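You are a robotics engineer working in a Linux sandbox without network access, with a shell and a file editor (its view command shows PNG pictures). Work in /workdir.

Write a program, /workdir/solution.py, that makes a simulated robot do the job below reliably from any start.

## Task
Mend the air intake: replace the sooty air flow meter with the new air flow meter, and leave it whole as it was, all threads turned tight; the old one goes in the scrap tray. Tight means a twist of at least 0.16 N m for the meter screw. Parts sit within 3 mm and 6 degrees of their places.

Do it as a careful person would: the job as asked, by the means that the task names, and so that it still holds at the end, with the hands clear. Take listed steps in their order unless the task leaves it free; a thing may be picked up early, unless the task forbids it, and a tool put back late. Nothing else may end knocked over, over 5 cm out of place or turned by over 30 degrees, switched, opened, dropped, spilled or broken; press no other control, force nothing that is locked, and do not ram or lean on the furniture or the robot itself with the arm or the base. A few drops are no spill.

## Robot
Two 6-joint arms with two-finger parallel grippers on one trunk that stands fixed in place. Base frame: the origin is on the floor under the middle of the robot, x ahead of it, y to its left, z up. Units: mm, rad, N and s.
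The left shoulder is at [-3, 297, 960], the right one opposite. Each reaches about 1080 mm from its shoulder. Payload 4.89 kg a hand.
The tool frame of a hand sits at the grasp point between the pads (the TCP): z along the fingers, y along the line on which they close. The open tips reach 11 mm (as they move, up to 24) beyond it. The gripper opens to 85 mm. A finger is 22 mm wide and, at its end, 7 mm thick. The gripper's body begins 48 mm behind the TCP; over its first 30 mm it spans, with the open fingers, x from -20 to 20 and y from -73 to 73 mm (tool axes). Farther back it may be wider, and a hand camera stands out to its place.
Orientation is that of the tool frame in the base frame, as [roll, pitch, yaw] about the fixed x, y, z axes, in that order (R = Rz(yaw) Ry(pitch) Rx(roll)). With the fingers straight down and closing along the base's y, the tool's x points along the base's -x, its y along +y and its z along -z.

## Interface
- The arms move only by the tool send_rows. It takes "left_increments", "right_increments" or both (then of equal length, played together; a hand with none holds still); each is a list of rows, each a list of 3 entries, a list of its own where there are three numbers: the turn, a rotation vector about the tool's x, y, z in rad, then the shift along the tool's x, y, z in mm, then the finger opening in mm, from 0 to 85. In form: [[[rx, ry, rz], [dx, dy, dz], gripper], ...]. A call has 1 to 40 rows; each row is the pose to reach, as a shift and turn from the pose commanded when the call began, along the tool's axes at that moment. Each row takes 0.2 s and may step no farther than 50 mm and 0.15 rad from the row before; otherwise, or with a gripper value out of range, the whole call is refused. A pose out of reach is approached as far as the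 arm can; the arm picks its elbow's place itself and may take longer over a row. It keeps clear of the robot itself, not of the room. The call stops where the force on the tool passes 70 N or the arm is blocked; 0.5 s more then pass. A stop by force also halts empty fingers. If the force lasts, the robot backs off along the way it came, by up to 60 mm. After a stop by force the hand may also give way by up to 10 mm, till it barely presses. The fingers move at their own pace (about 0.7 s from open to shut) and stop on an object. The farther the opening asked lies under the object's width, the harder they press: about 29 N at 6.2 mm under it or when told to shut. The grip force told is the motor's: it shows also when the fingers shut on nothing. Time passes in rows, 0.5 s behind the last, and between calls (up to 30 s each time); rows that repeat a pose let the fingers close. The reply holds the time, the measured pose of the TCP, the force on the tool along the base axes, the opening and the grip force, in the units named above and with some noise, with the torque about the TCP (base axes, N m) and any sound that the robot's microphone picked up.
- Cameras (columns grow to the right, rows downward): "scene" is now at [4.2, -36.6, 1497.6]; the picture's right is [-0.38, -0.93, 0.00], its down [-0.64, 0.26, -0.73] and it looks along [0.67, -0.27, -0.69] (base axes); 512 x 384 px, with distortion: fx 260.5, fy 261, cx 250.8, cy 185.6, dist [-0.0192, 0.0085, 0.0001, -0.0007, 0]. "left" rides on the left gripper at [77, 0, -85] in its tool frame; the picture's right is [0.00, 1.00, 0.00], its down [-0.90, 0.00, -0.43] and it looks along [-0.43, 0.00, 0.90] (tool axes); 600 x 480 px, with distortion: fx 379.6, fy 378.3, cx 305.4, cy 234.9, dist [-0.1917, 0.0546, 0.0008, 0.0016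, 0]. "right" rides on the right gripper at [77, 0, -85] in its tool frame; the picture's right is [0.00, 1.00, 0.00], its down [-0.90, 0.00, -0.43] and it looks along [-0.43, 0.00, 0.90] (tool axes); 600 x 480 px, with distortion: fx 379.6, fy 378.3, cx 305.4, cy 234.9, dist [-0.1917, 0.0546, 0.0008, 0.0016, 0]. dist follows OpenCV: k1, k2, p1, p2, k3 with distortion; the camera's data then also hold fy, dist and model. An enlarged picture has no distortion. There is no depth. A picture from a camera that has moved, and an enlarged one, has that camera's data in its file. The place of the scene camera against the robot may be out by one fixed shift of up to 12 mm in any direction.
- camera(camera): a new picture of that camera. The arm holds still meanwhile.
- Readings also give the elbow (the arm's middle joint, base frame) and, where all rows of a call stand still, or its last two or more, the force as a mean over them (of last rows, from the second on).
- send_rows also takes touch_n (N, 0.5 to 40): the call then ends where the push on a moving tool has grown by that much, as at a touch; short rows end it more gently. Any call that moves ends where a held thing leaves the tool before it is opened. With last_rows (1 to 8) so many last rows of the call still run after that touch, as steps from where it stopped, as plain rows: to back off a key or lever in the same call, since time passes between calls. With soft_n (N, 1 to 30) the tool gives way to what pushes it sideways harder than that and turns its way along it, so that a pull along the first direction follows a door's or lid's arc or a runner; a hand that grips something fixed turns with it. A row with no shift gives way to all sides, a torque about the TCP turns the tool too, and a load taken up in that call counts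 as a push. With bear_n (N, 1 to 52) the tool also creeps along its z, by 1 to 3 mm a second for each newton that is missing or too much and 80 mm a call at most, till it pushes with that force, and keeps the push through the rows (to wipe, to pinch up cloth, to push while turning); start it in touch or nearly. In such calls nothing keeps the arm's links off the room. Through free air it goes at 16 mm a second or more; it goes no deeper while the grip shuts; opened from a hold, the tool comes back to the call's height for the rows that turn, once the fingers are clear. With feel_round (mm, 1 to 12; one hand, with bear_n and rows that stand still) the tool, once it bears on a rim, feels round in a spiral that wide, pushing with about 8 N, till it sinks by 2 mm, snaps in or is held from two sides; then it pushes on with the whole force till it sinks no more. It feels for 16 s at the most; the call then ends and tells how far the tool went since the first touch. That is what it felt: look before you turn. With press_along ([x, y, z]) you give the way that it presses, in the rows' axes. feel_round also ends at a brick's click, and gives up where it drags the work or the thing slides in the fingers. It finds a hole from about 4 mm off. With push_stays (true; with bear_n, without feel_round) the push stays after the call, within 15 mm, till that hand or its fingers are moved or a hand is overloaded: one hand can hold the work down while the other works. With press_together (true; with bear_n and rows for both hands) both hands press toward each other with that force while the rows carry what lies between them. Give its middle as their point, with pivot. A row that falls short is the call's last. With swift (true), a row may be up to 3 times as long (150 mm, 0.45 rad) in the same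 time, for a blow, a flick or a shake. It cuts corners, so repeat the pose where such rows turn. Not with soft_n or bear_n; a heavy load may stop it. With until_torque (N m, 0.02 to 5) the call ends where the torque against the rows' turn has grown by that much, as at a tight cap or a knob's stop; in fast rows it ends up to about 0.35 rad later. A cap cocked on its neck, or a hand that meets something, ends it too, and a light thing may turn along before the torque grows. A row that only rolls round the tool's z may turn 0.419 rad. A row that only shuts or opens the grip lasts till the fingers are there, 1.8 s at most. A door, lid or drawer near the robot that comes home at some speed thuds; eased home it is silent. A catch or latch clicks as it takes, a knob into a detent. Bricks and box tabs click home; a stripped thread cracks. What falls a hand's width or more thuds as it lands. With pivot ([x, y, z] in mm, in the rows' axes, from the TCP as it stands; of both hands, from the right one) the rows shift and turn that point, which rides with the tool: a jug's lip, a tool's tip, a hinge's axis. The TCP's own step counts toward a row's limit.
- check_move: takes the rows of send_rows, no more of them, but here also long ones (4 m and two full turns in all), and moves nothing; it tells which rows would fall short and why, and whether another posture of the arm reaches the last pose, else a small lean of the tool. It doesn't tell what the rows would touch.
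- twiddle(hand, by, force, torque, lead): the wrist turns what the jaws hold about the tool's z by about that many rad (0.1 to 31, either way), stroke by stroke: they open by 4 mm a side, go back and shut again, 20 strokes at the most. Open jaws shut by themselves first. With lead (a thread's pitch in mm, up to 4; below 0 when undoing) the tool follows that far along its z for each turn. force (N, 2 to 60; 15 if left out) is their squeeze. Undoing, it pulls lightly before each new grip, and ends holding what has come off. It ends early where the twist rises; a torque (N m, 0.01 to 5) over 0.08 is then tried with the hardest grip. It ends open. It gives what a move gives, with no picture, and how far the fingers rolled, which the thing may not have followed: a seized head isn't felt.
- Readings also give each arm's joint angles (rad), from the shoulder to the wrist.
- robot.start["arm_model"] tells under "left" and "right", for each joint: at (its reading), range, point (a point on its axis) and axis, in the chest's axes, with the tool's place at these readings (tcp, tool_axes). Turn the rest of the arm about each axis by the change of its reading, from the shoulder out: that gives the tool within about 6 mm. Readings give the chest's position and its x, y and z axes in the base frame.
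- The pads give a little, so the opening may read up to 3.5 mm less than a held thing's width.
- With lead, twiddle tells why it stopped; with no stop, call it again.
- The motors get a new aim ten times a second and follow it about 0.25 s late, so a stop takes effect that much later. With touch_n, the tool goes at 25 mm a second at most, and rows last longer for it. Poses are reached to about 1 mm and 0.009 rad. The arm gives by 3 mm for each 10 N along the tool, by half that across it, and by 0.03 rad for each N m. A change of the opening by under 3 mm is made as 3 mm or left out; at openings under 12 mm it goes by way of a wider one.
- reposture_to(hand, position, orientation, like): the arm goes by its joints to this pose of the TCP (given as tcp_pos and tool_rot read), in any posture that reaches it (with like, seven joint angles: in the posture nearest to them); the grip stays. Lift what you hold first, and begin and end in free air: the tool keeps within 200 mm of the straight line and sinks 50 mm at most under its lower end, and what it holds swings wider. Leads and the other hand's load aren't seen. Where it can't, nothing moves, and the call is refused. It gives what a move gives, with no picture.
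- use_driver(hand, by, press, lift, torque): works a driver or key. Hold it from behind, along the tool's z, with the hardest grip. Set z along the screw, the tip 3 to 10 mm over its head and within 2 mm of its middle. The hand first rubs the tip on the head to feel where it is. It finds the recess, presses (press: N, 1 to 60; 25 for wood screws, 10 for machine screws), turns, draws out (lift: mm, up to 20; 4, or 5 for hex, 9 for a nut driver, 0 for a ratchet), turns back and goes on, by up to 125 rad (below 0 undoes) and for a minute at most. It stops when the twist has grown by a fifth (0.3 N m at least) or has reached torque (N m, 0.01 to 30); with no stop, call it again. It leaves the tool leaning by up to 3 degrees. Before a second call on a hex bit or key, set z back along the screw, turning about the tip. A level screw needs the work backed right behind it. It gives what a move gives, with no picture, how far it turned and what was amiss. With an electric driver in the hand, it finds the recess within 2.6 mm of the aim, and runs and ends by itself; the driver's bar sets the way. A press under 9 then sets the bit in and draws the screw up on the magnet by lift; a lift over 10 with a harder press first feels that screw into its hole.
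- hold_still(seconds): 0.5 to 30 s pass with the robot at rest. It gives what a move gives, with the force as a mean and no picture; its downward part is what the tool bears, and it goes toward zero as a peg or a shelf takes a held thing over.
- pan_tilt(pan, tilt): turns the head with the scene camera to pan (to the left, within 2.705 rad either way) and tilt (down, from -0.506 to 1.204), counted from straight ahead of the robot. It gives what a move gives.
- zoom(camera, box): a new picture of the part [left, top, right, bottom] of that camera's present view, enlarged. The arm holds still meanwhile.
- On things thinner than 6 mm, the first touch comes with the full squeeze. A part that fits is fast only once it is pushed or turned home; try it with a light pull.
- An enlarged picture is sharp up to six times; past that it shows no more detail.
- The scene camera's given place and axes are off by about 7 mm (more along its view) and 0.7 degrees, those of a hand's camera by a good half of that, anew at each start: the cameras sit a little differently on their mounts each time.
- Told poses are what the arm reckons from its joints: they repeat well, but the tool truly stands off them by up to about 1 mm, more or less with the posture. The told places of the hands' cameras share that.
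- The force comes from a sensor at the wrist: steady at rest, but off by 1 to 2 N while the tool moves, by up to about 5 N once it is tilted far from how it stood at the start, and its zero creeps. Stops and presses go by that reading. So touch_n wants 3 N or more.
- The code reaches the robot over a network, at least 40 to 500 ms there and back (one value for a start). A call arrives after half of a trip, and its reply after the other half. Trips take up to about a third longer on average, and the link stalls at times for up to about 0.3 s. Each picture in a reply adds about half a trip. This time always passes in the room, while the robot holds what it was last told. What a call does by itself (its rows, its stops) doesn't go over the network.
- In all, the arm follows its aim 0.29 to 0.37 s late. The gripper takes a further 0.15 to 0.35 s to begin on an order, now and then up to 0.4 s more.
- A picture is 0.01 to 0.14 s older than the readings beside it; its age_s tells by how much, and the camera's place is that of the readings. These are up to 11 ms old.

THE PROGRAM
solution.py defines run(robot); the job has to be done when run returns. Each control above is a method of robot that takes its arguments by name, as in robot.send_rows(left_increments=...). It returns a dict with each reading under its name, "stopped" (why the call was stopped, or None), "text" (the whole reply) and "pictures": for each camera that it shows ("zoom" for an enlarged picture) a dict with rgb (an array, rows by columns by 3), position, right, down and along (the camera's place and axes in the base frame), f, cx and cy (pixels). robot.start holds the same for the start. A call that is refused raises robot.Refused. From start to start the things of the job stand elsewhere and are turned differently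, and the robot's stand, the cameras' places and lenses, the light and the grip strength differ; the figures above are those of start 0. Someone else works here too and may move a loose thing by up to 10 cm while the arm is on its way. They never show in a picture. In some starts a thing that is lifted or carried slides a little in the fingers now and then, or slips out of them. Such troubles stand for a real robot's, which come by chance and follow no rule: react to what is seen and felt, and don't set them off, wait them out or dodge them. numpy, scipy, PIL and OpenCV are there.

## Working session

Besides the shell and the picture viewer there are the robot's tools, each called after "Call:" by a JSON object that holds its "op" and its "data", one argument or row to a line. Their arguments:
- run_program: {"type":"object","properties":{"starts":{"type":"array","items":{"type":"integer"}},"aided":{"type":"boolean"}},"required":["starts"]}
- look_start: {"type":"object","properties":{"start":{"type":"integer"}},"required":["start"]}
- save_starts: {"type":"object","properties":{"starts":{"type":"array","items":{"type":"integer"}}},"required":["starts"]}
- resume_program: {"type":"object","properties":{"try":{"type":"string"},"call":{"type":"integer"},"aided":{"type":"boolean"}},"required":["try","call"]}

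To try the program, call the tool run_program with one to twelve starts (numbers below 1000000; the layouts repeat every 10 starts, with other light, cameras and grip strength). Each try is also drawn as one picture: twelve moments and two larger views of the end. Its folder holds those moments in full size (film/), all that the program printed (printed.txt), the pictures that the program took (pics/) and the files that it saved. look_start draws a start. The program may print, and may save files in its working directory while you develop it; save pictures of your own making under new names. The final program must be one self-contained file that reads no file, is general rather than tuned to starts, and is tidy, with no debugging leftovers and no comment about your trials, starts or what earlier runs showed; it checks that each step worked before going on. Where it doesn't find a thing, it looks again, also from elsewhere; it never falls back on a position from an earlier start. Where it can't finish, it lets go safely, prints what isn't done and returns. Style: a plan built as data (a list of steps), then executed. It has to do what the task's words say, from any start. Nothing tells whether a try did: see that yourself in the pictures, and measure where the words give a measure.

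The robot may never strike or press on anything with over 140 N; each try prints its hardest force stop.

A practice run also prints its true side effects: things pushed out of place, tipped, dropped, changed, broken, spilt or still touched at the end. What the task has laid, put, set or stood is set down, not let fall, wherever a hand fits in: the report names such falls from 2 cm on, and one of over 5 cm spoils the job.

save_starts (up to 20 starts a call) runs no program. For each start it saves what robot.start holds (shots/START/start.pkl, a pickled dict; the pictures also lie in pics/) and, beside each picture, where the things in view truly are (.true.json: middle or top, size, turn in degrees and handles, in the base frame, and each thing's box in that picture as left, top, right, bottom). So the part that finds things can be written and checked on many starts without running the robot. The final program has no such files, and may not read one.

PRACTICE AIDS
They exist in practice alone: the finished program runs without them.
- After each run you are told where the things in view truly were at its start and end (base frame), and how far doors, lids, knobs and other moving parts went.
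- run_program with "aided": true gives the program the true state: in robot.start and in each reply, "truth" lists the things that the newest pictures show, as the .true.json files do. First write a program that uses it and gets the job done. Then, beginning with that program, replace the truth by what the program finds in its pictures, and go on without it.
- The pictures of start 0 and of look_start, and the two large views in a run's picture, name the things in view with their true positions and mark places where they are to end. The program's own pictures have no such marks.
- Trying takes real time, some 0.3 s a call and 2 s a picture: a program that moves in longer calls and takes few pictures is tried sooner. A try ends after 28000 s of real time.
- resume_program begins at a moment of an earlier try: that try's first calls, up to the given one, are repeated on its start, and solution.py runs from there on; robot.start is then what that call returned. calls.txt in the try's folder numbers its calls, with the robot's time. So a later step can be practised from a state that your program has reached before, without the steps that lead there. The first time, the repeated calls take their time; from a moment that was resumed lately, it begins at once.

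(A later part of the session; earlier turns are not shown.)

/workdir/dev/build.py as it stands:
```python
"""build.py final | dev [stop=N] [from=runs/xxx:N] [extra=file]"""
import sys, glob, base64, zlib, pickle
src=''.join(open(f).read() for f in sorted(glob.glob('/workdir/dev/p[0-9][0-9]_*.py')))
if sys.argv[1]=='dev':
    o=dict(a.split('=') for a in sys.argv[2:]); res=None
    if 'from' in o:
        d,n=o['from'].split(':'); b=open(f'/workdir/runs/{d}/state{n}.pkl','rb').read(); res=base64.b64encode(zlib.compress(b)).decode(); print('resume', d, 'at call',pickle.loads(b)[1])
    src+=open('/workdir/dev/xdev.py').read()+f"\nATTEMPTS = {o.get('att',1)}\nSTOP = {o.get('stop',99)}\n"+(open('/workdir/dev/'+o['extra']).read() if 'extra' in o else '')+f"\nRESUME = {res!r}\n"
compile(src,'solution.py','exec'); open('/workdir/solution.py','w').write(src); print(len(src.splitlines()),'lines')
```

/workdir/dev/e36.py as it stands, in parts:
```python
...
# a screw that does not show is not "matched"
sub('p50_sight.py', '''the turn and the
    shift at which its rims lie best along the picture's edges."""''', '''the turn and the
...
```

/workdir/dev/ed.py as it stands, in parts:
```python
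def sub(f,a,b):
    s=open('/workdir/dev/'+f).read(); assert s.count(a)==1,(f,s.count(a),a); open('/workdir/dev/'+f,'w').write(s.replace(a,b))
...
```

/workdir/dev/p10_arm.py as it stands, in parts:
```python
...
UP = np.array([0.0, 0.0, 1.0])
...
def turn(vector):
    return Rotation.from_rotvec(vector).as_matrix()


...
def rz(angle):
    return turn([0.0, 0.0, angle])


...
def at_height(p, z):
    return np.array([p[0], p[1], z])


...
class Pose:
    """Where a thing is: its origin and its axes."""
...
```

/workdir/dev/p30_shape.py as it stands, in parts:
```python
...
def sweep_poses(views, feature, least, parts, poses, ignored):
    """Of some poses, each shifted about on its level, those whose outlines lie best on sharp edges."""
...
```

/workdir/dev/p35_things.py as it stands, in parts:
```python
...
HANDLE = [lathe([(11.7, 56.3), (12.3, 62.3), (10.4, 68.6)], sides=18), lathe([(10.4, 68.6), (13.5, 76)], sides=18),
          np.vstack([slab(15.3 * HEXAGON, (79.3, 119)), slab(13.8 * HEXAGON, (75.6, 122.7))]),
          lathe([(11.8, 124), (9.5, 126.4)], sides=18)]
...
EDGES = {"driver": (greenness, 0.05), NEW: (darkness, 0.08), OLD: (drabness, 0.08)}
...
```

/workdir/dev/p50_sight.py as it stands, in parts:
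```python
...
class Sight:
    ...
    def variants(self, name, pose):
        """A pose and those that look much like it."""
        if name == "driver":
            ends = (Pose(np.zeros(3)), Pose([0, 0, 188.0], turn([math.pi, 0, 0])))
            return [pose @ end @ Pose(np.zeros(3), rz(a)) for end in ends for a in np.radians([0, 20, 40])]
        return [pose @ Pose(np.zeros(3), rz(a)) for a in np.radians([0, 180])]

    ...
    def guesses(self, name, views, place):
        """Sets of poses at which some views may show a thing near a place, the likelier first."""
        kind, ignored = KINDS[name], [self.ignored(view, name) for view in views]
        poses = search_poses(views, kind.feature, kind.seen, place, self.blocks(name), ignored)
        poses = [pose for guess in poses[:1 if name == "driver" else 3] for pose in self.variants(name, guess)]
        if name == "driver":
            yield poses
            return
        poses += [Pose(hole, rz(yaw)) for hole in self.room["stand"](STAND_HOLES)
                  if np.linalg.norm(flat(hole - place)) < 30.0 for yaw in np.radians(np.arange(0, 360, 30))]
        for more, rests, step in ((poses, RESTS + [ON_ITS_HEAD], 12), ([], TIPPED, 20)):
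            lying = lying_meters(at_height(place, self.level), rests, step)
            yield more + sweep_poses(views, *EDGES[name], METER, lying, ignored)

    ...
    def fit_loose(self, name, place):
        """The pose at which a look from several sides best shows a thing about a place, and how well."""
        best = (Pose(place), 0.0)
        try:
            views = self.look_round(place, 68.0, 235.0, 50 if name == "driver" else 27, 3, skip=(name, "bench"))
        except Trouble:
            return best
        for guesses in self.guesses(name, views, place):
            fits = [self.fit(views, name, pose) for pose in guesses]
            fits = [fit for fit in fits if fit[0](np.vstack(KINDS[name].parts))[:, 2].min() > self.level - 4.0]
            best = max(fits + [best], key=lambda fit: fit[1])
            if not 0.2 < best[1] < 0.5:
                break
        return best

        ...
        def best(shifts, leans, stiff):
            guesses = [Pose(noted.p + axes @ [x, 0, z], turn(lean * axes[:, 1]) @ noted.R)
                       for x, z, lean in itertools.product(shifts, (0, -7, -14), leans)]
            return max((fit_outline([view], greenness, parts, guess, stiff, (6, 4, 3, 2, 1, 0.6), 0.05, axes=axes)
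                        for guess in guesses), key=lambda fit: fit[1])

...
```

```bash
cd /workdir/dev; cat p35_things.py; grep -n "def sweep_poses" -A22 p30_shape.py; cat ed.py
```

```text
# ---------------------------------------------------------------- the things of the job

def pipe(radius, x, z):
    return lathe([(radius, x[0]), (radius, x[1])], sides=16)[:, [2, 0, 1]] + [0, 0, z]


# A meter's origin lies on its probe's axis under the flange; y points to the connector.
EARS = np.array([[-25.0, 5.0, 0.0], [24.0, -11.0, 0.0]])
EAR_TOP, PROBE, HEAD_TOP = 6.2, 44.0, 18.0
METER = [block((-13.7, 13.7), (-12.7, 12.7), (0, 17.8), 1.5), block((-11.6, 11.6), (10, 26.8), (4.3, 13.6), 1.4),
         lathe([(8.0, 0), (8.0, 2.1 - PROBE), (5.9, -PROBE)], sides=20),
         slab([(-13, -11.4), (-13, 11.7), (-22, 10.1), (-22, 0.6)], (0, 6.1)),
         slab([(13, -11.2), (13, 11.0), (21, -7.1), (21, -16.1)], (0, 6.1))]
METER += [lathe([(6.5, 0), (6.5, 6.1)], x, y, 16) for x, y, _ in EARS]

# The intake shares the frame of the meter that sits in it.
SEAT = 95.0
INTAKE = [block((-141, 104), (-60, 60), (-SEAT, 6 - SEAT)), pipe(35, (-50, 90), -42), pipe(41, (-132, -48), -42),
          block((68, 76), (-44, 44), (-89, 2))]

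# A screw's origin is the middle of its head's top, which stands this high over a meter's flange.
SCREW_TIGHT, SCREW_FREE = 10.2, 15.0
SCREW_HEAD, SCREW_LENGTH, SCREW_RING, PITCH = 9.0, 15.5, 3.25, 0.8
RECESS, STROKE, TIGHT = 3.4, 1.5 * math.pi, 0.16
SWINGS = (0.0, 0.15, -0.15, 0.3, -0.3)  # how far the fingers may be turned about a screw in an ear
# The rims that show on a held screw: radius, height, and the arc's middle (0 faces the camera), half and points.
SCREW_RIMS = [(3.75, 0.0, 0.0, 3.05, 32), (2.85, 0.0, 0.0, 3.05, 32), (4.3, -0.9, math.pi, 1.2, 16),
              (4.5, -1.4, 0.0, 0.8, 8), (4.5, -4.4, 0.0, 1.0, 16), (2.5, -14.7, 0.0, 1.2, 16)]
SCREW = [lathe([(3.8, 0), (4.5, -1), (4.5, -3.7)], sides=12), lathe([(2.5, -3.7), (2.5, -SCREW_LENGTH)], sides=12)]

# The driver's origin is its tip; its flats face y and every 60 degrees from there.
HEXAGON = np.array([heading(k * math.pi / 3)[:2] for k in range(6)])
HANDLE = [lathe([(11.7, 56.3), (12.3, 62.3), (10.4, 68.6)], sides=18), lathe([(10.4, 68.6), (13.5, 76)], sides=18),
          np.vstack([slab(15.3 * HEXAGON, (79.3, 119)), slab(13.8 * HEXAGON, (75.6, 122.7))]),
          lathe([(11.8, 124), (9.5, 126.4)], sides=18)]
HANDLE_MIDDLE = 100.0
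SHANK = [lathe([(2.8, 6.6), (3, 7.5), (3, 56)], sides=16)]
DRIVER = HANDLE + [lathe([(0.8, 0), (3, 7), (3, 56)], sides=12)]

# What stands on the bench has its origin on the bench.
STAND_TOP, STAND_HOLE = 50.0, 9.75
STAND = [block((-42, 42), (-70, 70), (0, STAND_TOP))]
STAND_HOLES = np.array([[0.0, -36.0, STAND_TOP], [0.0, 36.0, STAND_TOP]])
RACK_TOP, RACK_DEPTH, RACK_HOLE = 60.0, 55.0, 3.4
RACK = [block((-45, 45), (-30, 30), (0, RACK_TOP)), block((-45, 45), (-70, -30), (0, 20))]
TRAY_FLOOR = 4.0
TRAY = [block((-68, 68), (-53, 53), (0, TRAY_FLOOR))]
TRAY += [block(x, y, (0, 25)) for s in (-1, 1) for x, y in (((s * 62, s * 69), (-50, 50)), ((-65, 65), (s * 47, s * 54)))]
LEAFLET = [np.array([[x, y, z] for x in (-210, 210) for y, z in ((0, 0), (160, 0), (153, 265))], float)]
BENCH = [block((-3000, 3000), (-3000, 3000), (-100, 0))]

NEW, OLD = "new meter", "old meter"
Kind = collections.namedtuple("Kind", "parts seen feature levels height period")
KINDS = {
    "stand": Kind(STAND, STAND, warmth, np.arange(0.1, 0.6, 0.07), 0.0, math.pi),
    "rack": Kind(RACK, RACK, warmth, np.arange(0.1, 0.6, 0.07), 0.0, 2 * math.pi),
    "tray": Kind(TRAY, [np.vstack(TRAY)], redness, np.arange(0.35, 0.9, 0.13), 0.0, math.pi),
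    "leaflet": Kind(LEAFLET, [LEAFLET[0][[0, 2, 3, 5]]], whiteness, np.arange(0.1, 0.9, 0.04), 0.0, 2 * math.pi),
    "intake": Kind(INTAKE, INTAKE, blackness, np.arange(0.2, 1.2, 0.14), SEAT, 2 * math.pi),
    "driver": Kind(DRIVER, HANDLE, greenness, np.arange(0.2, 0.65, 0.1), RACK_TOP - RACK_DEPTH, 0.1),
    NEW: Kind(METER, METER, greyness, np.arange(-0.4, 1.8, 0.15), None, None),
    OLD: Kind(METER, METER, drabness, np.arange(-0.1, 1.0, 0.15), None, None),
}
EDGES = {"driver": (greenness, 0.05), NEW: (darkness, 0.08), OLD: (drabness, 0.08)}

Grasp = collections.namedtuple("Grasp", "tool width cost")


def grasp_at(tips, along, closing, width, cost=0.0):
    """A grasp in a thing's frame: where the shut finger tips are, and the ways in which the
    fingers point and close."""
    along, closing = unit(along), unit(closing)
    axes = np.column_stack([np.cross(closing, along), closing, along])
    return Grasp(Pose(np.asarray(tips, float) - finger_reach(width) * along, axes), width, cost)


def head_grasps():
    """Across a meter's head above the wings, or from the head's back to the connector's end."""
    for side in (-1, 1):
        for angle in np.radians(np.arange(-90, 91, 15)):
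            s, c = math.sin(angle), math.cos(angle)
            yield grasp_at([0, -6 * s, 8 + 11 * abs(s)], [0, -s, -c], [side, 0, 0], 28.0, 0.1)
            if angle < 1.4:
                yield grasp_at([-9 * s, 7, 3.8 + 11 * abs(s)], [-s, 0, -c], [0, side, 0], 40.0)


def probe_grasps():
    """Across a meter's probe, or from its end to the head's top: good only for moving the meter."""
    for side, angle in itertools.product((-1, 1), np.radians(np.arange(7, 360, 15))):
        inward = heading(angle)
        yield grasp_at(4.5 * inward + (HEAD_TOP - PROBE) / 2 * UP, inward, side * UP, HEAD_TOP + PROBE, 0.4)
        for pitch, depth in ((-0.35, 32.0), (0.0, 31.0), (0.0, 23.0), (0.0, 15.5), (0.4, 28.0), (0.8, 28.0), (1.25, 32.0)):
            along = math.cos(pitch) * inward + math.sin(pitch) * UP
            yield grasp_at(4.5 * along - depth * UP, along, side * np.cross(inward, UP), 16.0, 0.3)


def connector_grasps():
    """Across a meter's connector: good only for moving the meter."""
    for side, angle in itertools.product((-1, 1), np.radians(np.arange(-90, 91, 22.5))):
        s, c = math.sin(angle), math.cos(angle)
        yield grasp_at([6 * s, 14.5 + 11 * abs(s), 9], [s, -c, 0], side * UP, 9.3, 0.5)
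        yield grasp_at([0, 14.5 + 11 * abs(s), 9 + 4 * s], [0, -c, s], [side, 0, 0], 23.2, 0.5)


def ear_grasps():
    """On the faces of an ear, with the fingers beside the head: good only for moving the meter."""
    body = Solid(METER[:3], Pose(np.zeros(3)))
    for ear, side, angle in itertools.product(EARS, (-1, 1), np.radians(np.arange(7, 360, 15))):
        along, across = heading(angle), heading(angle + math.pi / 2)
        for aside in (0.0, 4.0, -4.0, 7.0, -7.0):
            tips = ear + EAR_TOP / 2 * UP + 4.0 * along + aside * across
            fingers = [tips + x * across - back * along + z * UP for x in (-11, 0, 11) for back in (0, 15, 30, 45) for z in (-5, 5)]
            if body.distance(np.array(fingers)).min() > 2.0:
                yield grasp_at(tips, along, side * UP, EAR_TOP, 0.7)
                break


def driver_grasps(leans):
    """On the handle, best on its flats, with the fingers leaning away from the blade's line."""
    for k, lean, depth in itertools.product(range(12), leans, (13.0, 8.0, 3.0)):
        closing = heading(math.pi / 2 + k * math.pi / 6)
        along = math.sin(lean) * np.cross(closing, UP) - math.cos(lean) * UP
        tips = (HANDLE_MIDDLE + 2.0 - 14.0 * math.cos(lean) ** 8) * UP + depth * along
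        yield grasp_at(tips, along, closing, 30.5 if k % 2 else 27.0, 1.0 * (k % 2) + (13.0 - depth) / 10)


def blade_grasps():
    """Across the driver's blade: good only for moving the driver."""
    for k, side, lean in itertools.product(range(18), (-1, 1), np.radians([65, 90, 115, 135])):
        closing = heading(k * math.pi / 9)
        along = side * math.sin(lean) * np.cross(closing, UP) - math.cos(lean) * UP
        yield grasp_at(32.0 * UP + 6.0 * along, along, closing, 6.0, 1.5)


HEAD_GRASPS = list(head_grasps())
METER_GRASPS = HEAD_GRASPS + list(probe_grasps()) + list(connector_grasps()) + list(ear_grasps())
RACK_GRASPS = list(driver_grasps(np.radians(np.arange(0, 56, 5))))
LYING_GRASPS = list(driver_grasps(np.radians([45, 60, 75, 90])))
DRIVER_GRASPS = LYING_GRASPS + list(driver_grasps(np.radians([110, 128, -45, -65, -90, -110, -128]))) + list(blade_grasps())


def drives_well(in_hand, width):
    """Whether the driver sits in the fingers straight and deep enough, and on its flats."""
    return in_hand.tilt > math.pi - 0.07 and np.linalg.norm(in_hand.p[:2]) < 4.5 and in_hand.p[2] < 116.0 and width < 29.0


class Load:
    """What a hand holds: its pose in the tool's frame, and the opening at which it is held."""

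    def __init__(self, name, parts, in_hand, width):
        self.name, self.parts, self.in_hand, self.width = name, parts, in_hand, width
        self.points, self.handle, self.passes = skin(parts, 7.0), in_hand, 0

    @property
    def shows_handle(self):
        """Whether this is the driver, held by its handle with the blade in the camera's view."""
        return self.name == "driver" and self.width > 20.0 and self.in_hand.R[:, 2] @ unit([-1, 0, -1]) > 0.55

    def square_handle(self, width):
        """The opening tells whether the pads lie on the flats of the driver's handle or on its edges."""
        off = yaw_of(self.handle.R[1]) - (math.pi / 2 if width < 29.0 else 0.0)
        twist = Pose(np.zeros(3), rz(wrap(off, math.pi / 3)))
        self.in_hand, self.handle, self.width = self.in_hand @ twist, self.handle @ twist, width


# What points up in a meter that lies at rest; the first, with the connector up, is the handiest.
RESTS = [(0.13, 0.98, 0.15), (0.0, -0.93, 0.37), (0.57, -0.72, 0.39), (-0.82, -0.49, 0.3)]
ON_ITS_HEAD = (0.01, 0.0, -1.0)
# From these it tips over into one of the rests, unless it leans on something.
TIPPED = [heading(angle) + z * UP for z in (-0.4, 0.8) for angle in np.radians(np.arange(0, 360, 45))]


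def lying_meters(place, rests=RESTS, step=30):
    """Poses at which a meter lies about a place with one of some ways up, turned in steps of so many degrees."""
    corners = np.vstack(METER)
    poses = []
    for up in map(unit, rests):
        axes = turn(math.acos(up[2]) * unit(np.cross(up, UP)))
        turned = corners @ axes.T
        origin = -at_height((turned.min(axis=0) + turned.max(axis=0)) / 2, turned[:, 2].min())
        poses += [Pose(place, rz(yaw)) @ Pose(origin, axes) for yaw in np.radians(np.arange(0, 360, step))]
    return poses


def lying_drivers(place, tilt):
    """Poses at which the driver lies about a place: on its handle, or with only its tip down."""
    height = max(14.0, 70.0 * math.cos(tilt))
    return [Pose(place + height * UP, rz(yaw) @ turn([tilt, 0, 0]) @ rz(roll)) @ Pose(-70.0 * UP)
            for yaw, roll in itertools.product(np.radians(np.arange(0, 360, 30)), repeat=2)]
284:def sweep_poses(views, feature, least, parts, poses, ignored):
285-    """Of some poses, each shifted about on its level, those whose outlines lie best on sharp edges."""
286-    shifts, edges = level_grid(np.zeros(3), 36.0, 3.0).reshape(-1, 1, 3), []
287-    for view, mask in zip(views, ignored):
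288-        down, right = np.gradient(feature(view))
289-        spread = cv2.getStructuringElement(cv2.MORPH_ELLIPSE, (2 * round(2.0 * view.scale(poses[0].p)) + 1,) * 2)
290-        falls = [-2.0 * (math.cos(a) * right + math.sin(a) * down) for a in np.radians(np.arange(0, 360, 30))]
291-        sharp = [(fall > np.maximum(least, 1.8 * np.hypot(right, down))) & (mask == 0) for fall in falls]
292-        edges.append(np.array([cv2.dilate(edge.astype(np.uint8), spread) for edge in sharp]))
293-    ranked = []
294-    for pose in poses:
295-        score = 0.0
296-        for view, edge in zip(views, edges):
297-            points, normals = outline(view, parts, pose, 3.0 * view.scale(pose.p), 0)
298-            pixels = np.clip(view.project(points + shifts), 0, view.size - 1).astype(int)
299-            ways = np.round(np.arctan2(normals[:, 1], normals[:, 0]) / math.radians(30)).astype(int)
300-            score += edge[ways, pixels[..., 1], pixels[..., 0]].sum(axis=1) / (len(points) + 10.0)
301-        ranked.append((score.max(), pose.moved(shifts[score.argmax(), 0])))
302-    return [pose for _, pose in sorted(ranked, key=lambda r: -r[0])[:6]]
def sub(f,a,b):
    s=open('/workdir/dev/'+f).read(); assert s.count(a)==1,(f,s.count(a),a); open('/workdir/dev/'+f,'w').write(s.replace(a,b))
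def between(f,a,b,new):
    s=open('/workdir/dev/'+f).read(); i=s.index(a); j=s.index(b,i) if b else len(s); open('/workdir/dev/'+f,'w').write(s[:i]+new+s[j:])
```

```bash
cd /workdir/dev; cat > e37.py <<'EOF'
from ed import *
sub('p50_sight.py','''            yield poses
            return
        poses += [Pose(hole''','''            yield poses
            lying = [Pose(at_height(place, self.level + 14.0), rz(yaw) @ turn([math.pi / 2, 0, 0])) @ Pose(-z * UP)
                     for yaw in np.radians(np.arange(0, 360, 10)) for z in (70.0, 95.0, 120.0)]
            yield [pose for guess in sweep_poses(views, *EDGES[name], HANDLE, lying, ignored) for pose in self.variants(name, guess)[:3]]
            return
        poses += [Pose(hole''')
sub('p50_sight.py','''            if not 0.2 < best[1] < 0.5:
''','''            if best[1] > 0.5 or (best[1] < 0.2 and name != "driver"):
''')
EOF
python3 e37.py && python3 build.py dev att=30
```

```text
2686 lines
```

Call:
{"op": "run_program", "data": {
  "starts": [120,121,122,123,124,125,126,127,128,129,130,131]
}}

```text
start 120: the program ran to its end; ended at 1198 s after 549 calls; force stops 0; side effects: none; picture: runs/058_start120/film.png
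truly, at the start (base frame, mm): new air flow meter middle [630.0, -182.0, 777.0], turned 97.0 degrees; meter screw middle [799.0, -247.0, 837.0], turned -45.0 degrees; meter screw middle [822.0, -293.0, 837.0], turned -45.0 degrees; sooty air flow meter middle [816.0, -265.0, 822.0], turned -45.0 degrees; scrap tray top [926.0, -513.0, 744.0], turned -47.0 degrees; meter stand middle [615.0, -119.0, 765.0], turned -34.0 degrees; leaflet middle [929.0, -25.0, 873.0], turned -29.0 degrees
truly, at the end (base frame, mm): new air flow meter middle [816.0, -265.0, 822.0], turned -45.0 degrees; meter screw middle [799.0, -247.0, 838.0], turned -164.0 degrees; meter screw middle [822.0, -293.0, 838.0], turned -162.0 degrees; sooty air flow meter middle [927.0, -513.0, 758.0], turned 61.0 degrees; scrap tray top [926.0, -513.0, 744.0], turned -47.0 degrees
lace_for_load  -> P([ 918.13 -507.03  767.73] y60.0 t68.3)  
[ 538 1175.4] still_stands [tray] -> True  
[ 539 1181.4]      stop: stopped in row 23 (right hand): the force on the tool changed by as much as was asked; the commanded pose now lies on the row's line, as far along as the tool g
[ 539 1181.4] feel [P([ 893.53 -492.83  779.47] y-30.0 t141.7), 5.00, 2.50] -> 8.82 r p=[ 894.  -492.4  788.3] f=[ 0.9 -0.7  1.3] m=[0.16 0.14 0.15] w=28.0 q5=-2.87 
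[ 540 1182.9]   grip [42.00] -> 41.60 r p=[ 894.  -492.4  788.3] f=[ 0.7 -0.8  1.1] m=[0.16 0.19 0.13] w=41.6 q5=-2.87 
[ 541 1184.8] let_go [] -> None  
[ 544 1188.3]   find_standing [tray] -> P([ 926.87 -512.72  740.81] y133.0 t0.0)  
[ 545 1188.3] tray_holds_meter [] -> True  
[ 545 1188.3] ==== 21 take the hands clear
[ 549 1197.7] end
....................................................................................................................................................................................................................................................................................................................................................................................................................................................................................................................................................................................................................................................................................................................................................................................................................................................................................................................................................................................................................................................................................................................................................................................................................................................................................................................................................................................................................................................................................................................................................................................................................................................................................................................................................................

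start 121: the program ran to its end; ended at 1436 s after 896 calls; force stops 0; side effects: none; picture: runs/058_start121/film.png
truly, at the start (base frame, mm): new air flow meter middle [713.0, -68.0, 776.0], turned -2.0 degrees; meter screw middle [822.0, -293.0, 837.0], turned -45.0 degrees; sooty air flow meter middle [816.0, -265.0, 822.0], turned -45.0 degrees; scrap tray top [931.0, -511.0, 744.0], turned -71.0 degrees; meter stand middle [663.0, -60.0, 765.0], turned -19.0 degrees
truly, at the end (base frame, mm): new air flow meter middle [816.0, -265.0, 822.0], turned -45.0 degrees; meter screw middle [799.0, -247.0, 838.0], turned -140.0 degrees; meter screw middle [822.0, -293.0, 838.0], turned 15.0 degrees; sooty air flow meter middle [931.0, -515.0, 758.0], turned 29.0 degrees; scrap tray top [931.0, -511.0, 744.0], turned -71.0 degrees
lace_for_load  -> P([ 925.83 -502.51  767.81] y30.0 t68.3)  
[ 885 1418.6] still_stands [tray] -> True  
[ 886 1423.9]      stop: stopped in row 23 (right hand): the force on the tool changed by as much as was asked; the commanded pose now lies on the row's line, as far along as the tool g
[ 886 1423.9] feel [P([ 911.86 -478.32  779.99] y-60.0 t141.7), 5.00, 2.50] -> 9.42 r p=[ 911.5 -479.   789.4] f=[1.3 0.9 1.8] m=[-0.05  0.17 -0.09] w=28.0 q5=-2.29 
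[ 887 1425.0]   grip [42.00] -> 41.50 r p=[ 911.4 -479.   789.3] f=[1.1 1.1 0.8] m=[-0.07  0.17 -0.09] w=41.5 q5=-2.29 
[ 888 1426.7] let_go [] -> None  
[ 891 1429.1]   find_standing [tray] -> P([ 931.18 -512.2   740.89] y108.5 t0.0)  
[ 892 1429.1] tray_holds_meter [] -> True  
[ 892 1429.1] ==== 21 take the hands clear
[ 896 1435.9] end
....................................................................................................................................................................................................................................................................................................................................................................................................................................................................................................................................................................................................................................................................................................................................................................................................................................................................................................................................................................................................................................................................................................................................................................................................................................................................................................................................................................................................................................................................................................................................................................................................................................................................................................................................................................

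start 122: the program ran to its end; ended at 150 s after 99 calls; force stops 0; side effects: none; picture: runs/058_start122/film.png
truly, at the start (base frame, mm): new air flow meter middle [893.0, 51.0, 755.0], turned -134.0 degrees; meter screw middle [870.0, -177.0, 837.0], turned -45.0 degrees; sooty air flow meter middle [887.0, -194.0, 822.0], turned -45.0 degrees; scrap tray top [966.0, -405.0, 744.0], turned -33.0 degrees; meter stand middle [772.0, 24.0, 765.0], turned -38.0 degrees
truly, at the end (base frame, mm): new air flow meter middle [754.0, -1.0, 777.0], turned -60.0 degrees; meter screw middle [870.0, -177.0, 837.0], turned -45.0 degrees; sooty air flow meter middle [887.0, -194.0, 822.0], turned -45.0 degrees; meter stand middle [772.0, 24.0, 765.0], turned -38.0 degrees; leaflet middle [1144.0, 37.0, 873.0], turned -37.0 degrees
4  137.4] recover [] -> None  
choose where to pass the driver: there is no room to pass the driver from hand to hand
[  95  140.0] recover [] -> None  
choose where to pass the driver: there is no room to pass the driver from hand to hand
[  96  142.6] recover [] -> None  
choose where to pass the driver: there is no room to pass the driver from hand to hand
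[  97  145.3] recover [] -> None  
choose where to pass the driver: there is no room to pass the driver from hand to hand
[  98  147.8] recover [] -> None  
choose where to pass the driver: there is no room to pass the driver from hand to hand
[  99  150.4] recover [] -> None  
choose where to pass the driver: there is no room to pass the driver from hand to hand
[  99  150.4] FAILED choose where to pass the driver
[  99  150.4] end
....................................................................................................................................................................................................................................................................................................................................................................................................................................................................................................................................................................................................................................................................................................................................................................................................................................................................................................................................................................................................................................................................................................................................................................................................................................................................................................................................................................................................................................................................................................................................................................................................................................................................................................................................................................

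start 123: the program ran to its end; ended at 1090 s after 588 calls; force stops 0; side effects: none; picture: runs/058_start123/film.png
truly, at the start (base frame, mm): new air flow meter middle [646.0, -178.0, 757.0], turned -123.0 degrees; meter screw middle [834.0, -212.0, 837.0], turned -45.0 degrees; meter screw middle [858.0, -258.0, 837.0], turned -45.0 degrees; sooty air flow meter middle [851.0, -230.0, 822.0], turned -45.0 degrees; scrap tray top [923.0, -430.0, 744.0], turned -59.0 degrees; meter stand middle [653.0, -57.0, 765.0], turned -34.0 degrees
truly, at the end (base frame, mm): new air flow meter middle [851.0, -230.0, 822.0], turned -45.0 degrees; meter screw middle [834.0, -212.0, 838.0], turned -125.0 degrees; meter screw middle [858.0, -258.0, 838.0], turned -132.0 degrees; sooty air flow meter middle [923.0, -428.0, 758.0], turned 30.0 degrees; scrap tray top [923.0, -430.0, 744.0], turned -59.0 degrees
or_load  -> P([ 917.97 -418.63  767.05] y30.0 t68.3)  
[ 577 1073.1] still_stands [tray] -> True  
[ 578 1078.5]      stop: stopped in row 23 (right hand): the force on the tool changed by as much as was asked; the commanded pose now lies on the row's line, as far along as the tool g
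[ 578 1078.5] feel [P([ 905.32 -396.71  782.47] y-60.0 t156.7), 5.00, 2.50] -> 8.83 r p=[ 905.7 -396.5  791.3] f=[ 0.6 -1.4 -0.1] m=[ 0.08 -0.01  0.01] w=28.0 q5=-2.17 
[ 579 1079.7]   grip [42.00] -> 41.60 r p=[ 905.7 -396.5  791.3] f=[ 0.6 -1.1 -1.1] m=[ 0.04  0.03 -0.01] w=41.6 q5=-2.17 
[ 580 1081.4] let_go [] -> None  
[ 583 1083.3]   find_standing [tray] -> P([ 922.46 -431.42  740.13] y120.3 t0.0)  
[ 584 1083.3] tray_holds_meter [] -> True  
[ 584 1083.3] ==== 21 take the hands clear
[ 588 1090.2] end
....................................................................................................................................................................................................................................................................................................................................................................................................................................................................................................................................................................................................................................................................................................................................................................................................................................................................................................................................................................................................................................................................................................................................................................................................................................................................................................................................................................................................................................................................................................................................................................................................................................................................................................................................................................

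start 124: the program ran to its end; ended at 1269 s after 595 calls; force stops 0; side effects: none; picture: runs/058_start124/film.png
truly, at the start (base frame, mm): new air flow meter middle [706.0, -135.0, 757.0], turned 83.0 degrees; meter screw middle [834.0, -212.0, 837.0], turned -45.0 degrees; sooty air flow meter middle [851.0, -230.0, 822.0], turned -45.0 degrees; scrap tray top [954.0, -499.0, 744.0], turned -49.0 degrees; meter stand middle [661.0, -74.0, 765.0], turned -45.0 degrees; leaflet middle [947.0, 55.0, 873.0], turned -46.0 degrees
truly, at the end (base frame, mm): new air flow meter middle [852.0, -230.0, 822.0], turned -45.0 degrees; meter screw middle [834.0, -212.0, 838.0], turned -160.0 degrees; meter screw middle [858.0, -258.0, 838.0], turned -157.0 degrees; sooty air flow meter middle [954.0, -499.0, 758.0], turned 30.0 degrees; scrap tray top [954.0, -499.0, 744.0], turned -49.0 degrees
e_for_load  -> P([ 949.42 -489.58  766.8 ] y30.0 t68.3)  
[ 584 1248.0] still_stands [tray] -> True  
[ 585 1253.9]      stop: stopped in row 23 (right hand): the force on the tool changed by as much as was asked; the commanded pose now lies on the row's line, as far along as the tool g
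[ 585 1253.9] feel [P([ 935.3  -465.11  779.27] y-60.0 t141.7), 5.00, 2.50] -> 8.93 r p=[ 935.8 -465.1  788.2] f=[0.9 0.6 0.8] m=[-0.07  0.12 -0.07] w=28.1 q5=-2.27 
[ 586 1255.5]   grip [42.10] -> 41.60 r p=[ 935.8 -465.1  788.2] f=[ 0.9  0.5 -0.3] m=[-0.06  0.12 -0.07] w=41.6 q5=-2.27 
[ 587 1257.3] let_go [] -> None  
[ 590 1260.8]   find_standing [tray] -> P([ 953.98 -498.69  739.88] y131.1 t0.0)  
[ 591 1260.8] tray_holds_meter [] -> True  
[ 591 1260.8] ==== 21 take the hands clear
[ 595 1269.2] end
....................................................................................................................................................................................................................................................................................................................................................................................................................................................................................................................................................................................................................................................................................................................................................................................................................................................................................................................................................................................................................................................................................................................................................................................................................................................................................................................................................................................................................................................................................................................................................................................................................................................................................................................................................................

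start 125: the program ran to its end; ended at 1092 s after 545 calls; force stops 0; side effects: none; picture: runs/058_start125/film.png
truly, at the start (base frame, mm): new air flow meter middle [517.0, -116.0, 757.0], turned -26.0 degrees; meter screw middle [799.0, -248.0, 837.0], turned -45.0 degrees; meter screw middle [822.0, -294.0, 837.0], turned -45.0 degrees; sooty air flow meter middle [816.0, -265.0, 822.0], turned -45.0 degrees; scrap tray top [902.0, -478.0, 744.0], turned -45.0 degrees; meter stand middle [626.0, -110.0, 765.0], turned -45.0 degrees
truly, at the end (base frame, mm): new air flow meter middle [816.0, -265.0, 822.0], turned -45.0 degrees; meter screw middle [799.0, -248.0, 838.0], turned -156.0 degrees; meter screw middle [822.0, -294.0, 838.0], turned -155.0 degrees; sooty air flow meter middle [902.0, -479.0, 758.0], turned 61.0 degrees; scrap tray top [902.0, -478.0, 744.0], turned -45.0 degrees
lace_for_load  -> P([ 893.09 -474.13  767.41] y60.0 t68.3)  
[ 534 1072.2] still_stands [tray] -> True  
[ 535 1077.9]      stop: stopped in row 23 (right hand): the force on the tool changed by as much as was asked; the commanded pose now lies on the row's line, as far along as the tool g
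[ 535 1077.9] feel [P([ 868.85 -460.14  779.99] y-30.0 t141.7), 5.00, 2.50] -> 8.60 r p=[ 868.8 -460.3  788.6] f=[ 1.2 -0.5  1.9] m=[0.1  0.2  0.01] w=28.1 q5=-2.84 
[ 536 1079.3]   grip [42.10] -> 42.00 r p=[ 868.8 -460.3  788.5] f=[ 1.  -0.7  0.9] m=[0.16 0.2  0.04] w=42.0 q5=-2.84 
[ 537 1081.1] let_go [] -> None  
[ 540 1084.2]   find_standing [tray] -> P([ 902.38 -479.28  740.49] y134.7 t0.0)  
[ 541 1084.2] tray_holds_meter [] -> True  
[ 541 1084.2] ==== 21 take the hands clear
[ 545 1092.0] end
....................................................................................................................................................................................................................................................................................................................................................................................................................................................................................................................................................................................................................................................................................................................................................................................................................................................................................................................................................................................................................................................................................................................................................................................................................................................................................................................................................................................................................................................................................................................................................................................................................................................................................................................................................................

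start 126: the program ran to its end; ended at 1108 s after 586 calls; force stops 0; side effects: none; picture: runs/058_start126/film.png
truly, at the start (base frame, mm): new air flow meter middle [571.0, -18.0, 757.0], turned -1.0 degrees; meter screw middle [799.0, -248.0, 837.0], turned -45.0 degrees; meter screw middle [822.0, -294.0, 837.0], turned -45.0 degrees; sooty air flow meter middle [816.0, -265.0, 822.0], turned -45.0 degrees; scrap tray top [985.0, -486.0, 744.0], turned -10.0 degrees; meter stand middle [626.0, -110.0, 765.0], turned -45.0 degrees; leaflet middle [911.0, 22.0, 873.0], turned -35.0 degrees
truly, at the end (base frame, mm): new air flow meter middle [816.0, -265.0, 822.0], turned -46.0 degrees; meter screw middle [799.0, -248.0, 838.0], turned -126.0 degrees; meter screw middle [822.0, -294.0, 838.0], turned -134.0 degrees; sooty air flow meter middle [985.0, -487.0, 758.0], turned 90.0 degrees; scrap tray top [986.0, -486.0, 744.0], turned -10.0 degrees
ace_for_load  -> P([ 973.63 -486.11  766.93] y90.0 t68.3)  
[ 575 1088.9] still_stands [tray] -> True  
[ 576 1094.0]      stop: stopped in row 23 (right hand): the force on the tool changed by as much as was asked; the commanded pose now lies on the row's line, as far along as the tool g
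[ 576 1094.0] feel [P([ 945.52 -486.11  779.44] y-0.0 t141.7), 5.00, 2.50] -> 11.26 r p=[ 945.3 -485.6  790.7] f=[ 0.4 -1.4  1.6] m=[ 0.13 -0.02  0.12] w=28.1 q5=2.92 
[ 577 1095.4]   grip [42.10] -> 42.00 r p=[ 945.3 -485.6  790.7] f=[-0.1 -1.   1.1] m=[0.11 0.05 0.09] w=42.0 q5=2.92 
[ 578 1097.1] let_go [] -> None  
[ 581 1101.4]   find_standing [tray] -> P([ 985.77 -485.91  740.  ] y-10.3 t0.0)  
[ 582 1101.4] tray_holds_meter [] -> True  
[ 582 1101.4] ==== 21 take the hands clear
[ 586 1108.3] end
....................................................................................................................................................................................................................................................................................................................................................................................................................................................................................................................................................................................................................................................................................................................................................................................................................................................................................................................................................................................................................................................................................................................................................................................................................................................................................................................................................................................................................................................................................................................................................................................................................................................................................................................................................................

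start 127: the program ran to its end; ended at 1074 s after 557 calls; force stops 0; side effects: none; picture: runs/058_start127/film.png
truly, at the start (base frame, mm): new air flow meter middle [667.0, -105.0, 757.0], turned -103.0 degrees; meter screw middle [893.0, -223.0, 837.0], turned -45.0 degrees; sooty air flow meter middle [887.0, -195.0, 822.0], turned -45.0 degrees; scrap tray top [973.0, -417.0, 744.0], turned -37.0 degrees; meter stand middle [726.0, -33.0, 765.0], turned -72.0 degrees
truly, at the end (base frame, mm): new air flow meter middle [887.0, -195.0, 822.0], turned -45.0 degrees; meter screw middle [893.0, -223.0, 838.0], turned -127.0 degrees; sooty air flow meter middle [973.0, -417.0, 758.0], turned 60.0 degrees; scrap tray top [973.0, -417.0, 744.0], turned -37.0 degrees
lace_for_load  -> P([ 964.21 -410.66  767.57] y60.0 t68.3)  
[ 546 1055.8] still_stands [tray] -> True  
[ 547 1061.2]      stop: stopped in row 23 (right hand): the force on the tool changed by as much as was asked; the commanded pose now lies on the row's line, as far along as the tool g
[ 547 1061.2] feel [P([ 940.24 -396.82  780.48] y-30.0 t141.7), 5.00, 2.50] -> 8.72 r p=[ 940.6 -397.   789.2] f=[0.5 0.3 2.1] m=[ 0.04  0.06 -0.03] w=28.0 q5=-2.76 
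[ 548 1062.7]   grip [42.00] -> 42.00 r p=[ 940.6 -397.   789.1] f=[0.1 0.5 0.9] m=[ 0.    0.05 -0.02] w=42.0 q5=-2.76 
[ 549 1064.4] let_go [] -> None  
[ 552 1068.1]   find_standing [tray] -> P([ 973.46 -416.59  740.65] y143.0 t0.0)  
[ 553 1068.1] tray_holds_meter [] -> True  
[ 553 1068.1] ==== 21 take the hands clear
[ 557 1074.3] end
....................................................................................................................................................................................................................................................................................................................................................................................................................................................................................................................................................................................................................................................................................................................................................................................................................................................................................................................................................................................................................................................................................................................................................................................................................................................................................................................................................................................................................................................................................................................................................................................................................................................................................................................................................................

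start 128: the program ran to its end; ended at 1376 s after 576 calls; force stops 0; side effects: none; picture: runs/058_start128/film.png
truly, at the start (base frame, mm): new air flow meter middle [627.0, 10.0, 776.0], turned 152.0 degrees; meter screw middle [799.0, -248.0, 837.0], turned -45.0 degrees; meter screw middle [822.0, -294.0, 837.0], turned -45.0 degrees; sooty air flow meter middle [816.0, -265.0, 822.0], turned -45.0 degrees; scrap tray top [1005.0, -469.0, 744.0], turned -43.0 degrees; meter stand middle [655.0, -33.0, 765.0], turned -50.0 degrees
truly, at the end (base frame, mm): new air flow meter middle [816.0, -265.0, 822.0], turned -45.0 degrees; meter screw middle [799.0, -248.0, 838.0], turned 146.0 degrees; meter screw middle [822.0, -294.0, 838.0], turned -132.0 degrees; sooty air flow meter middle [1005.0, -470.0, 758.0], turned 59.0 degrees; scrap tray top [1005.0, -469.0, 744.0], turned -43.0 degrees
lace_for_load  -> P([ 996.68 -464.44  767.56] y60.0 t68.3)  
[ 565 1351.1] still_stands [tray] -> True  
[ 566 1357.4]      stop: stopped in row 23 (right hand): the force on the tool changed by as much as was asked; the commanded pose now lies on the row's line, as far along as the tool g
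[ 566 1357.4] feel [P([ 972.2  -450.31  780.4 ] y-30.0 t141.7), 5.00, 2.50] -> 9.10 r p=[ 972.2 -450.1  789.5] f=[ 1.3 -1.5  2.4] m=[0.21 0.18 0.11] w=28.1 q5=-2.81 
[ 567 1359.1]   grip [42.10] -> 41.90 r p=[ 972.1 -450.1  789.5] f=[ 0.8 -1.7  1.3] m=[0.24 0.2  0.14] w=41.9 q5=-2.81 
[ 568 1361.2] let_go [] -> None  
[ 571 1365.9]   find_standing [tray] -> P([1005.86 -469.4   740.64] y136.8 t0.0)  
[ 572 1365.9] tray_holds_meter [] -> True  
[ 572 1365.9] ==== 21 take the hands clear
[ 576 1375.6] end
....................................................................................................................................................................................................................................................................................................................................................................................................................................................................................................................................................................................................................................................................................................................................................................................................................................................................................................................................................................................................................................................................................................................................................................................................................................................................................................................................................................................................................................................................................................................................................................................................................................................................................................................................................................

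start 129: the program ran to its end; ended at 1110 s after 545 calls; force stops 0; side effects: none; picture: runs/058_start129/film.png
truly, at the start (base frame, mm): new air flow meter middle [609.0, -209.0, 757.0], turned -41.0 degrees; meter screw middle [799.0, -248.0, 837.0], turned -45.0 degrees; sooty air flow meter middle [816.0, -265.0, 822.0], turned -45.0 degrees; scrap tray top [906.0, -483.0, 744.0], turned -63.0 degrees; meter stand middle [626.0, -110.0, 765.0], turned -45.0 degrees
truly, at the end (base frame, mm): new air flow meter middle [816.0, -265.0, 822.0], turned -45.0 degrees; meter screw middle [799.0, -248.0, 838.0], turned -158.0 degrees; meter screw middle [822.0, -294.0, 838.0], turned -163.0 degrees; sooty air flow meter middle [907.0, -484.0, 758.0], turned 30.0 degrees; scrap tray top [906.0, -483.0, 744.0], turned -63.0 degrees
or_load  -> P([ 901.17 -474.96  767.41] y30.0 t68.3)  
[ 534 1091.0] still_stands [tray] -> True  
[ 535 1096.7]      stop: stopped in row 24 (right hand): the force on the tool changed by as much as was asked; the commanded pose now lies on the row's line, as far along as the tool g
[ 535 1096.7] feel [P([ 888.06 -452.25  782.79] y-60.0 t156.7), 5.00, 2.50] -> 8.31 r p=[ 888.9 -452.   791.1] f=[-0.6 -0.5  0.8] m=[ 0.06 -0.07  0.1 ] w=28.1 q5=-2.24 
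[ 536 1098.1]   grip [42.10] -> 42.00 r p=[ 888.8 -452.   791.1] f=[-0.8 -0.6  0.1] m=[ 0.08 -0.08  0.1 ] w=42.0 q5=-2.24 
[ 537 1099.9] let_go [] -> None  
[ 540 1102.2]   find_standing [tray] -> P([ 906.07 -484.32  740.49] y116.6 t0.0)  
[ 541 1102.2] tray_holds_meter [] -> True  
[ 541 1102.2] ==== 21 take the hands clear
[ 545 1109.8] end
....................................................................................................................................................................................................................................................................................................................................................................................................................................................................................................................................................................................................................................................................................................................................................................................................................................................................................................................................................................................................................................................................................................................................................................................................................................................................................................................................................................................................................................................................................................................................................................................................................................................................................................................................................................

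start 130: the program ran to its end; ended at 1209 s after 557 calls; force stops 0; side effects: none; picture: runs/058_start130/film.png
truly, at the start (base frame, mm): new air flow meter middle [630.0, -183.0, 777.0], turned 97.0 degrees; meter screw middle [799.0, -248.0, 837.0], turned -45.0 degrees; meter screw middle [822.0, -294.0, 837.0], turned -45.0 degrees; sooty air flow meter middle [816.0, -265.0, 822.0], turned -45.0 degrees; scrap tray top [926.0, -513.0, 744.0], turned -47.0 degrees; meter stand middle [615.0, -119.0, 765.0], turned -34.0 degrees
truly, at the end (base frame, mm): new air flow meter middle [816.0, -265.0, 822.0], turned -45.0 degrees; meter screw middle [799.0, -248.0, 838.0], turned -163.0 degrees; meter screw middle [822.0, -294.0, 838.0], turned -171.0 degrees; sooty air flow meter middle [926.0, -513.0, 758.0], turned 60.0 degrees; scrap tray top [926.0, -513.0, 744.0], turned -47.0 degrees
e_for_load  -> P([ 917.69 -507.78  766.71] y60.0 t68.3)  
[ 546 1186.7] still_stands [tray] -> True  
[ 547 1192.7]      stop: stopped in row 23 (right hand): the force on the tool changed by as much as was asked; the commanded pose now lies on the row's line, as far along as the tool g
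[ 547 1192.7] feel [P([ 892.66 -493.33  779.94] y-30.0 t141.7), 5.00, 2.50] -> 8.76 r p=[ 892.7 -492.8  788.7] f=[3.7 0.4 0.9] m=[-0.13  0.42 -0.26] w=28.0 q5=-2.87 
[ 548 1194.3]   grip [42.00] -> 42.00 r p=[ 892.7 -492.8  788.7] f=[ 3.3  0.5 -0.2] m=[-0.11  0.39 -0.25] w=42.0 q5=-2.87 
[ 549 1196.2] let_go [] -> None  
[ 552 1199.6]   find_standing [tray] -> P([ 926.5  -513.31  739.79] y132.9 t0.0)  
[ 553 1199.6] tray_holds_meter [] -> True  
[ 553 1199.6] ==== 21 take the hands clear
[ 557 1208.4] end
....................................................................................................................................................................................................................................................................................................................................................................................................................................................................................................................................................................................................................................................................................................................................................................................................................................................................................................................................................................................................................................................................................................................................................................................................................................................................................................................................................................................................................................................................................................................................................................................................................................................................................................................................................................

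start 131: the program ran to its end; ended at 1284 s after 558 calls; force stops 0; side effects: none; picture: runs/058_start131/film.png
truly, at the start (base frame, mm): new air flow meter middle [713.0, -68.0, 776.0], turned -2.0 degrees; meter screw middle [799.0, -248.0, 837.0], turned -45.0 degrees; meter screw middle [822.0, -294.0, 837.0], turned -45.0 degrees; sooty air flow meter middle [816.0, -265.0, 822.0], turned -45.0 degrees; scrap tray top [931.0, -511.0, 744.0], turned -71.0 degrees; meter stand middle [663.0, -60.0, 765.0], turned -20.0 degrees
truly, at the end (base frame, mm): new air flow meter middle [816.0, -265.0, 822.0], turned -45.0 degrees; meter screw middle [799.0, -248.0, 838.0], turned -128.0 degrees; meter screw middle [822.0, -294.0, 838.0], turned -145.0 degrees; sooty air flow meter middle [929.0, -512.0, 758.0], turned 30.0 degrees; scrap tray top [931.0, -511.0, 744.0], turned -71.0 degrees
e_for_load  -> P([ 924.99 -502.77  767.18] y30.0 t68.3)  
[ 547 1261.2] still_stands [tray] -> True  
[ 548 1267.6]      stop: stopped in row 24 (right hand): the force on the tool changed by as much as was asked; the commanded pose now lies on the row's line, as far along as the tool g
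[ 548 1267.6] feel [P([ 910.87 -478.3   779.99] y-60.0 t141.7), 5.00, 2.50] -> 8.81 r p=[ 910.7 -478.6  788.8] f=[-1.1  0.   3.1] m=[ 0.17 -0.01  0.1 ] w=28.0 q5=-2.29 
[ 549 1269.2]   grip [42.00] -> 42.00 r p=[ 910.7 -478.6  788.7] f=[-0.8  0.1  2.2] m=[0.2  0.06 0.05] w=42.0 q5=-2.29 
[ 550 1271.3] let_go [] -> None  
[ 553 1274.5]   find_standing [tray] -> P([ 929.73 -512.42  740.26] y109.0 t0.0)  
[ 554 1274.5] tray_holds_meter [] -> True  
[ 554 1274.5] ==== 21 take the hands clear
[ 558 1283.9] end
....................................................................................................................................................................................................................................................................................................................................................................................................................................................................................................................................................................................................................................................................................................................................................................................................................................................................................................................................................................................................................................................................................................................................................................................................................................................................................................................................................................................................................................................................................................................................................................................................................................................................................................................................................................
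```

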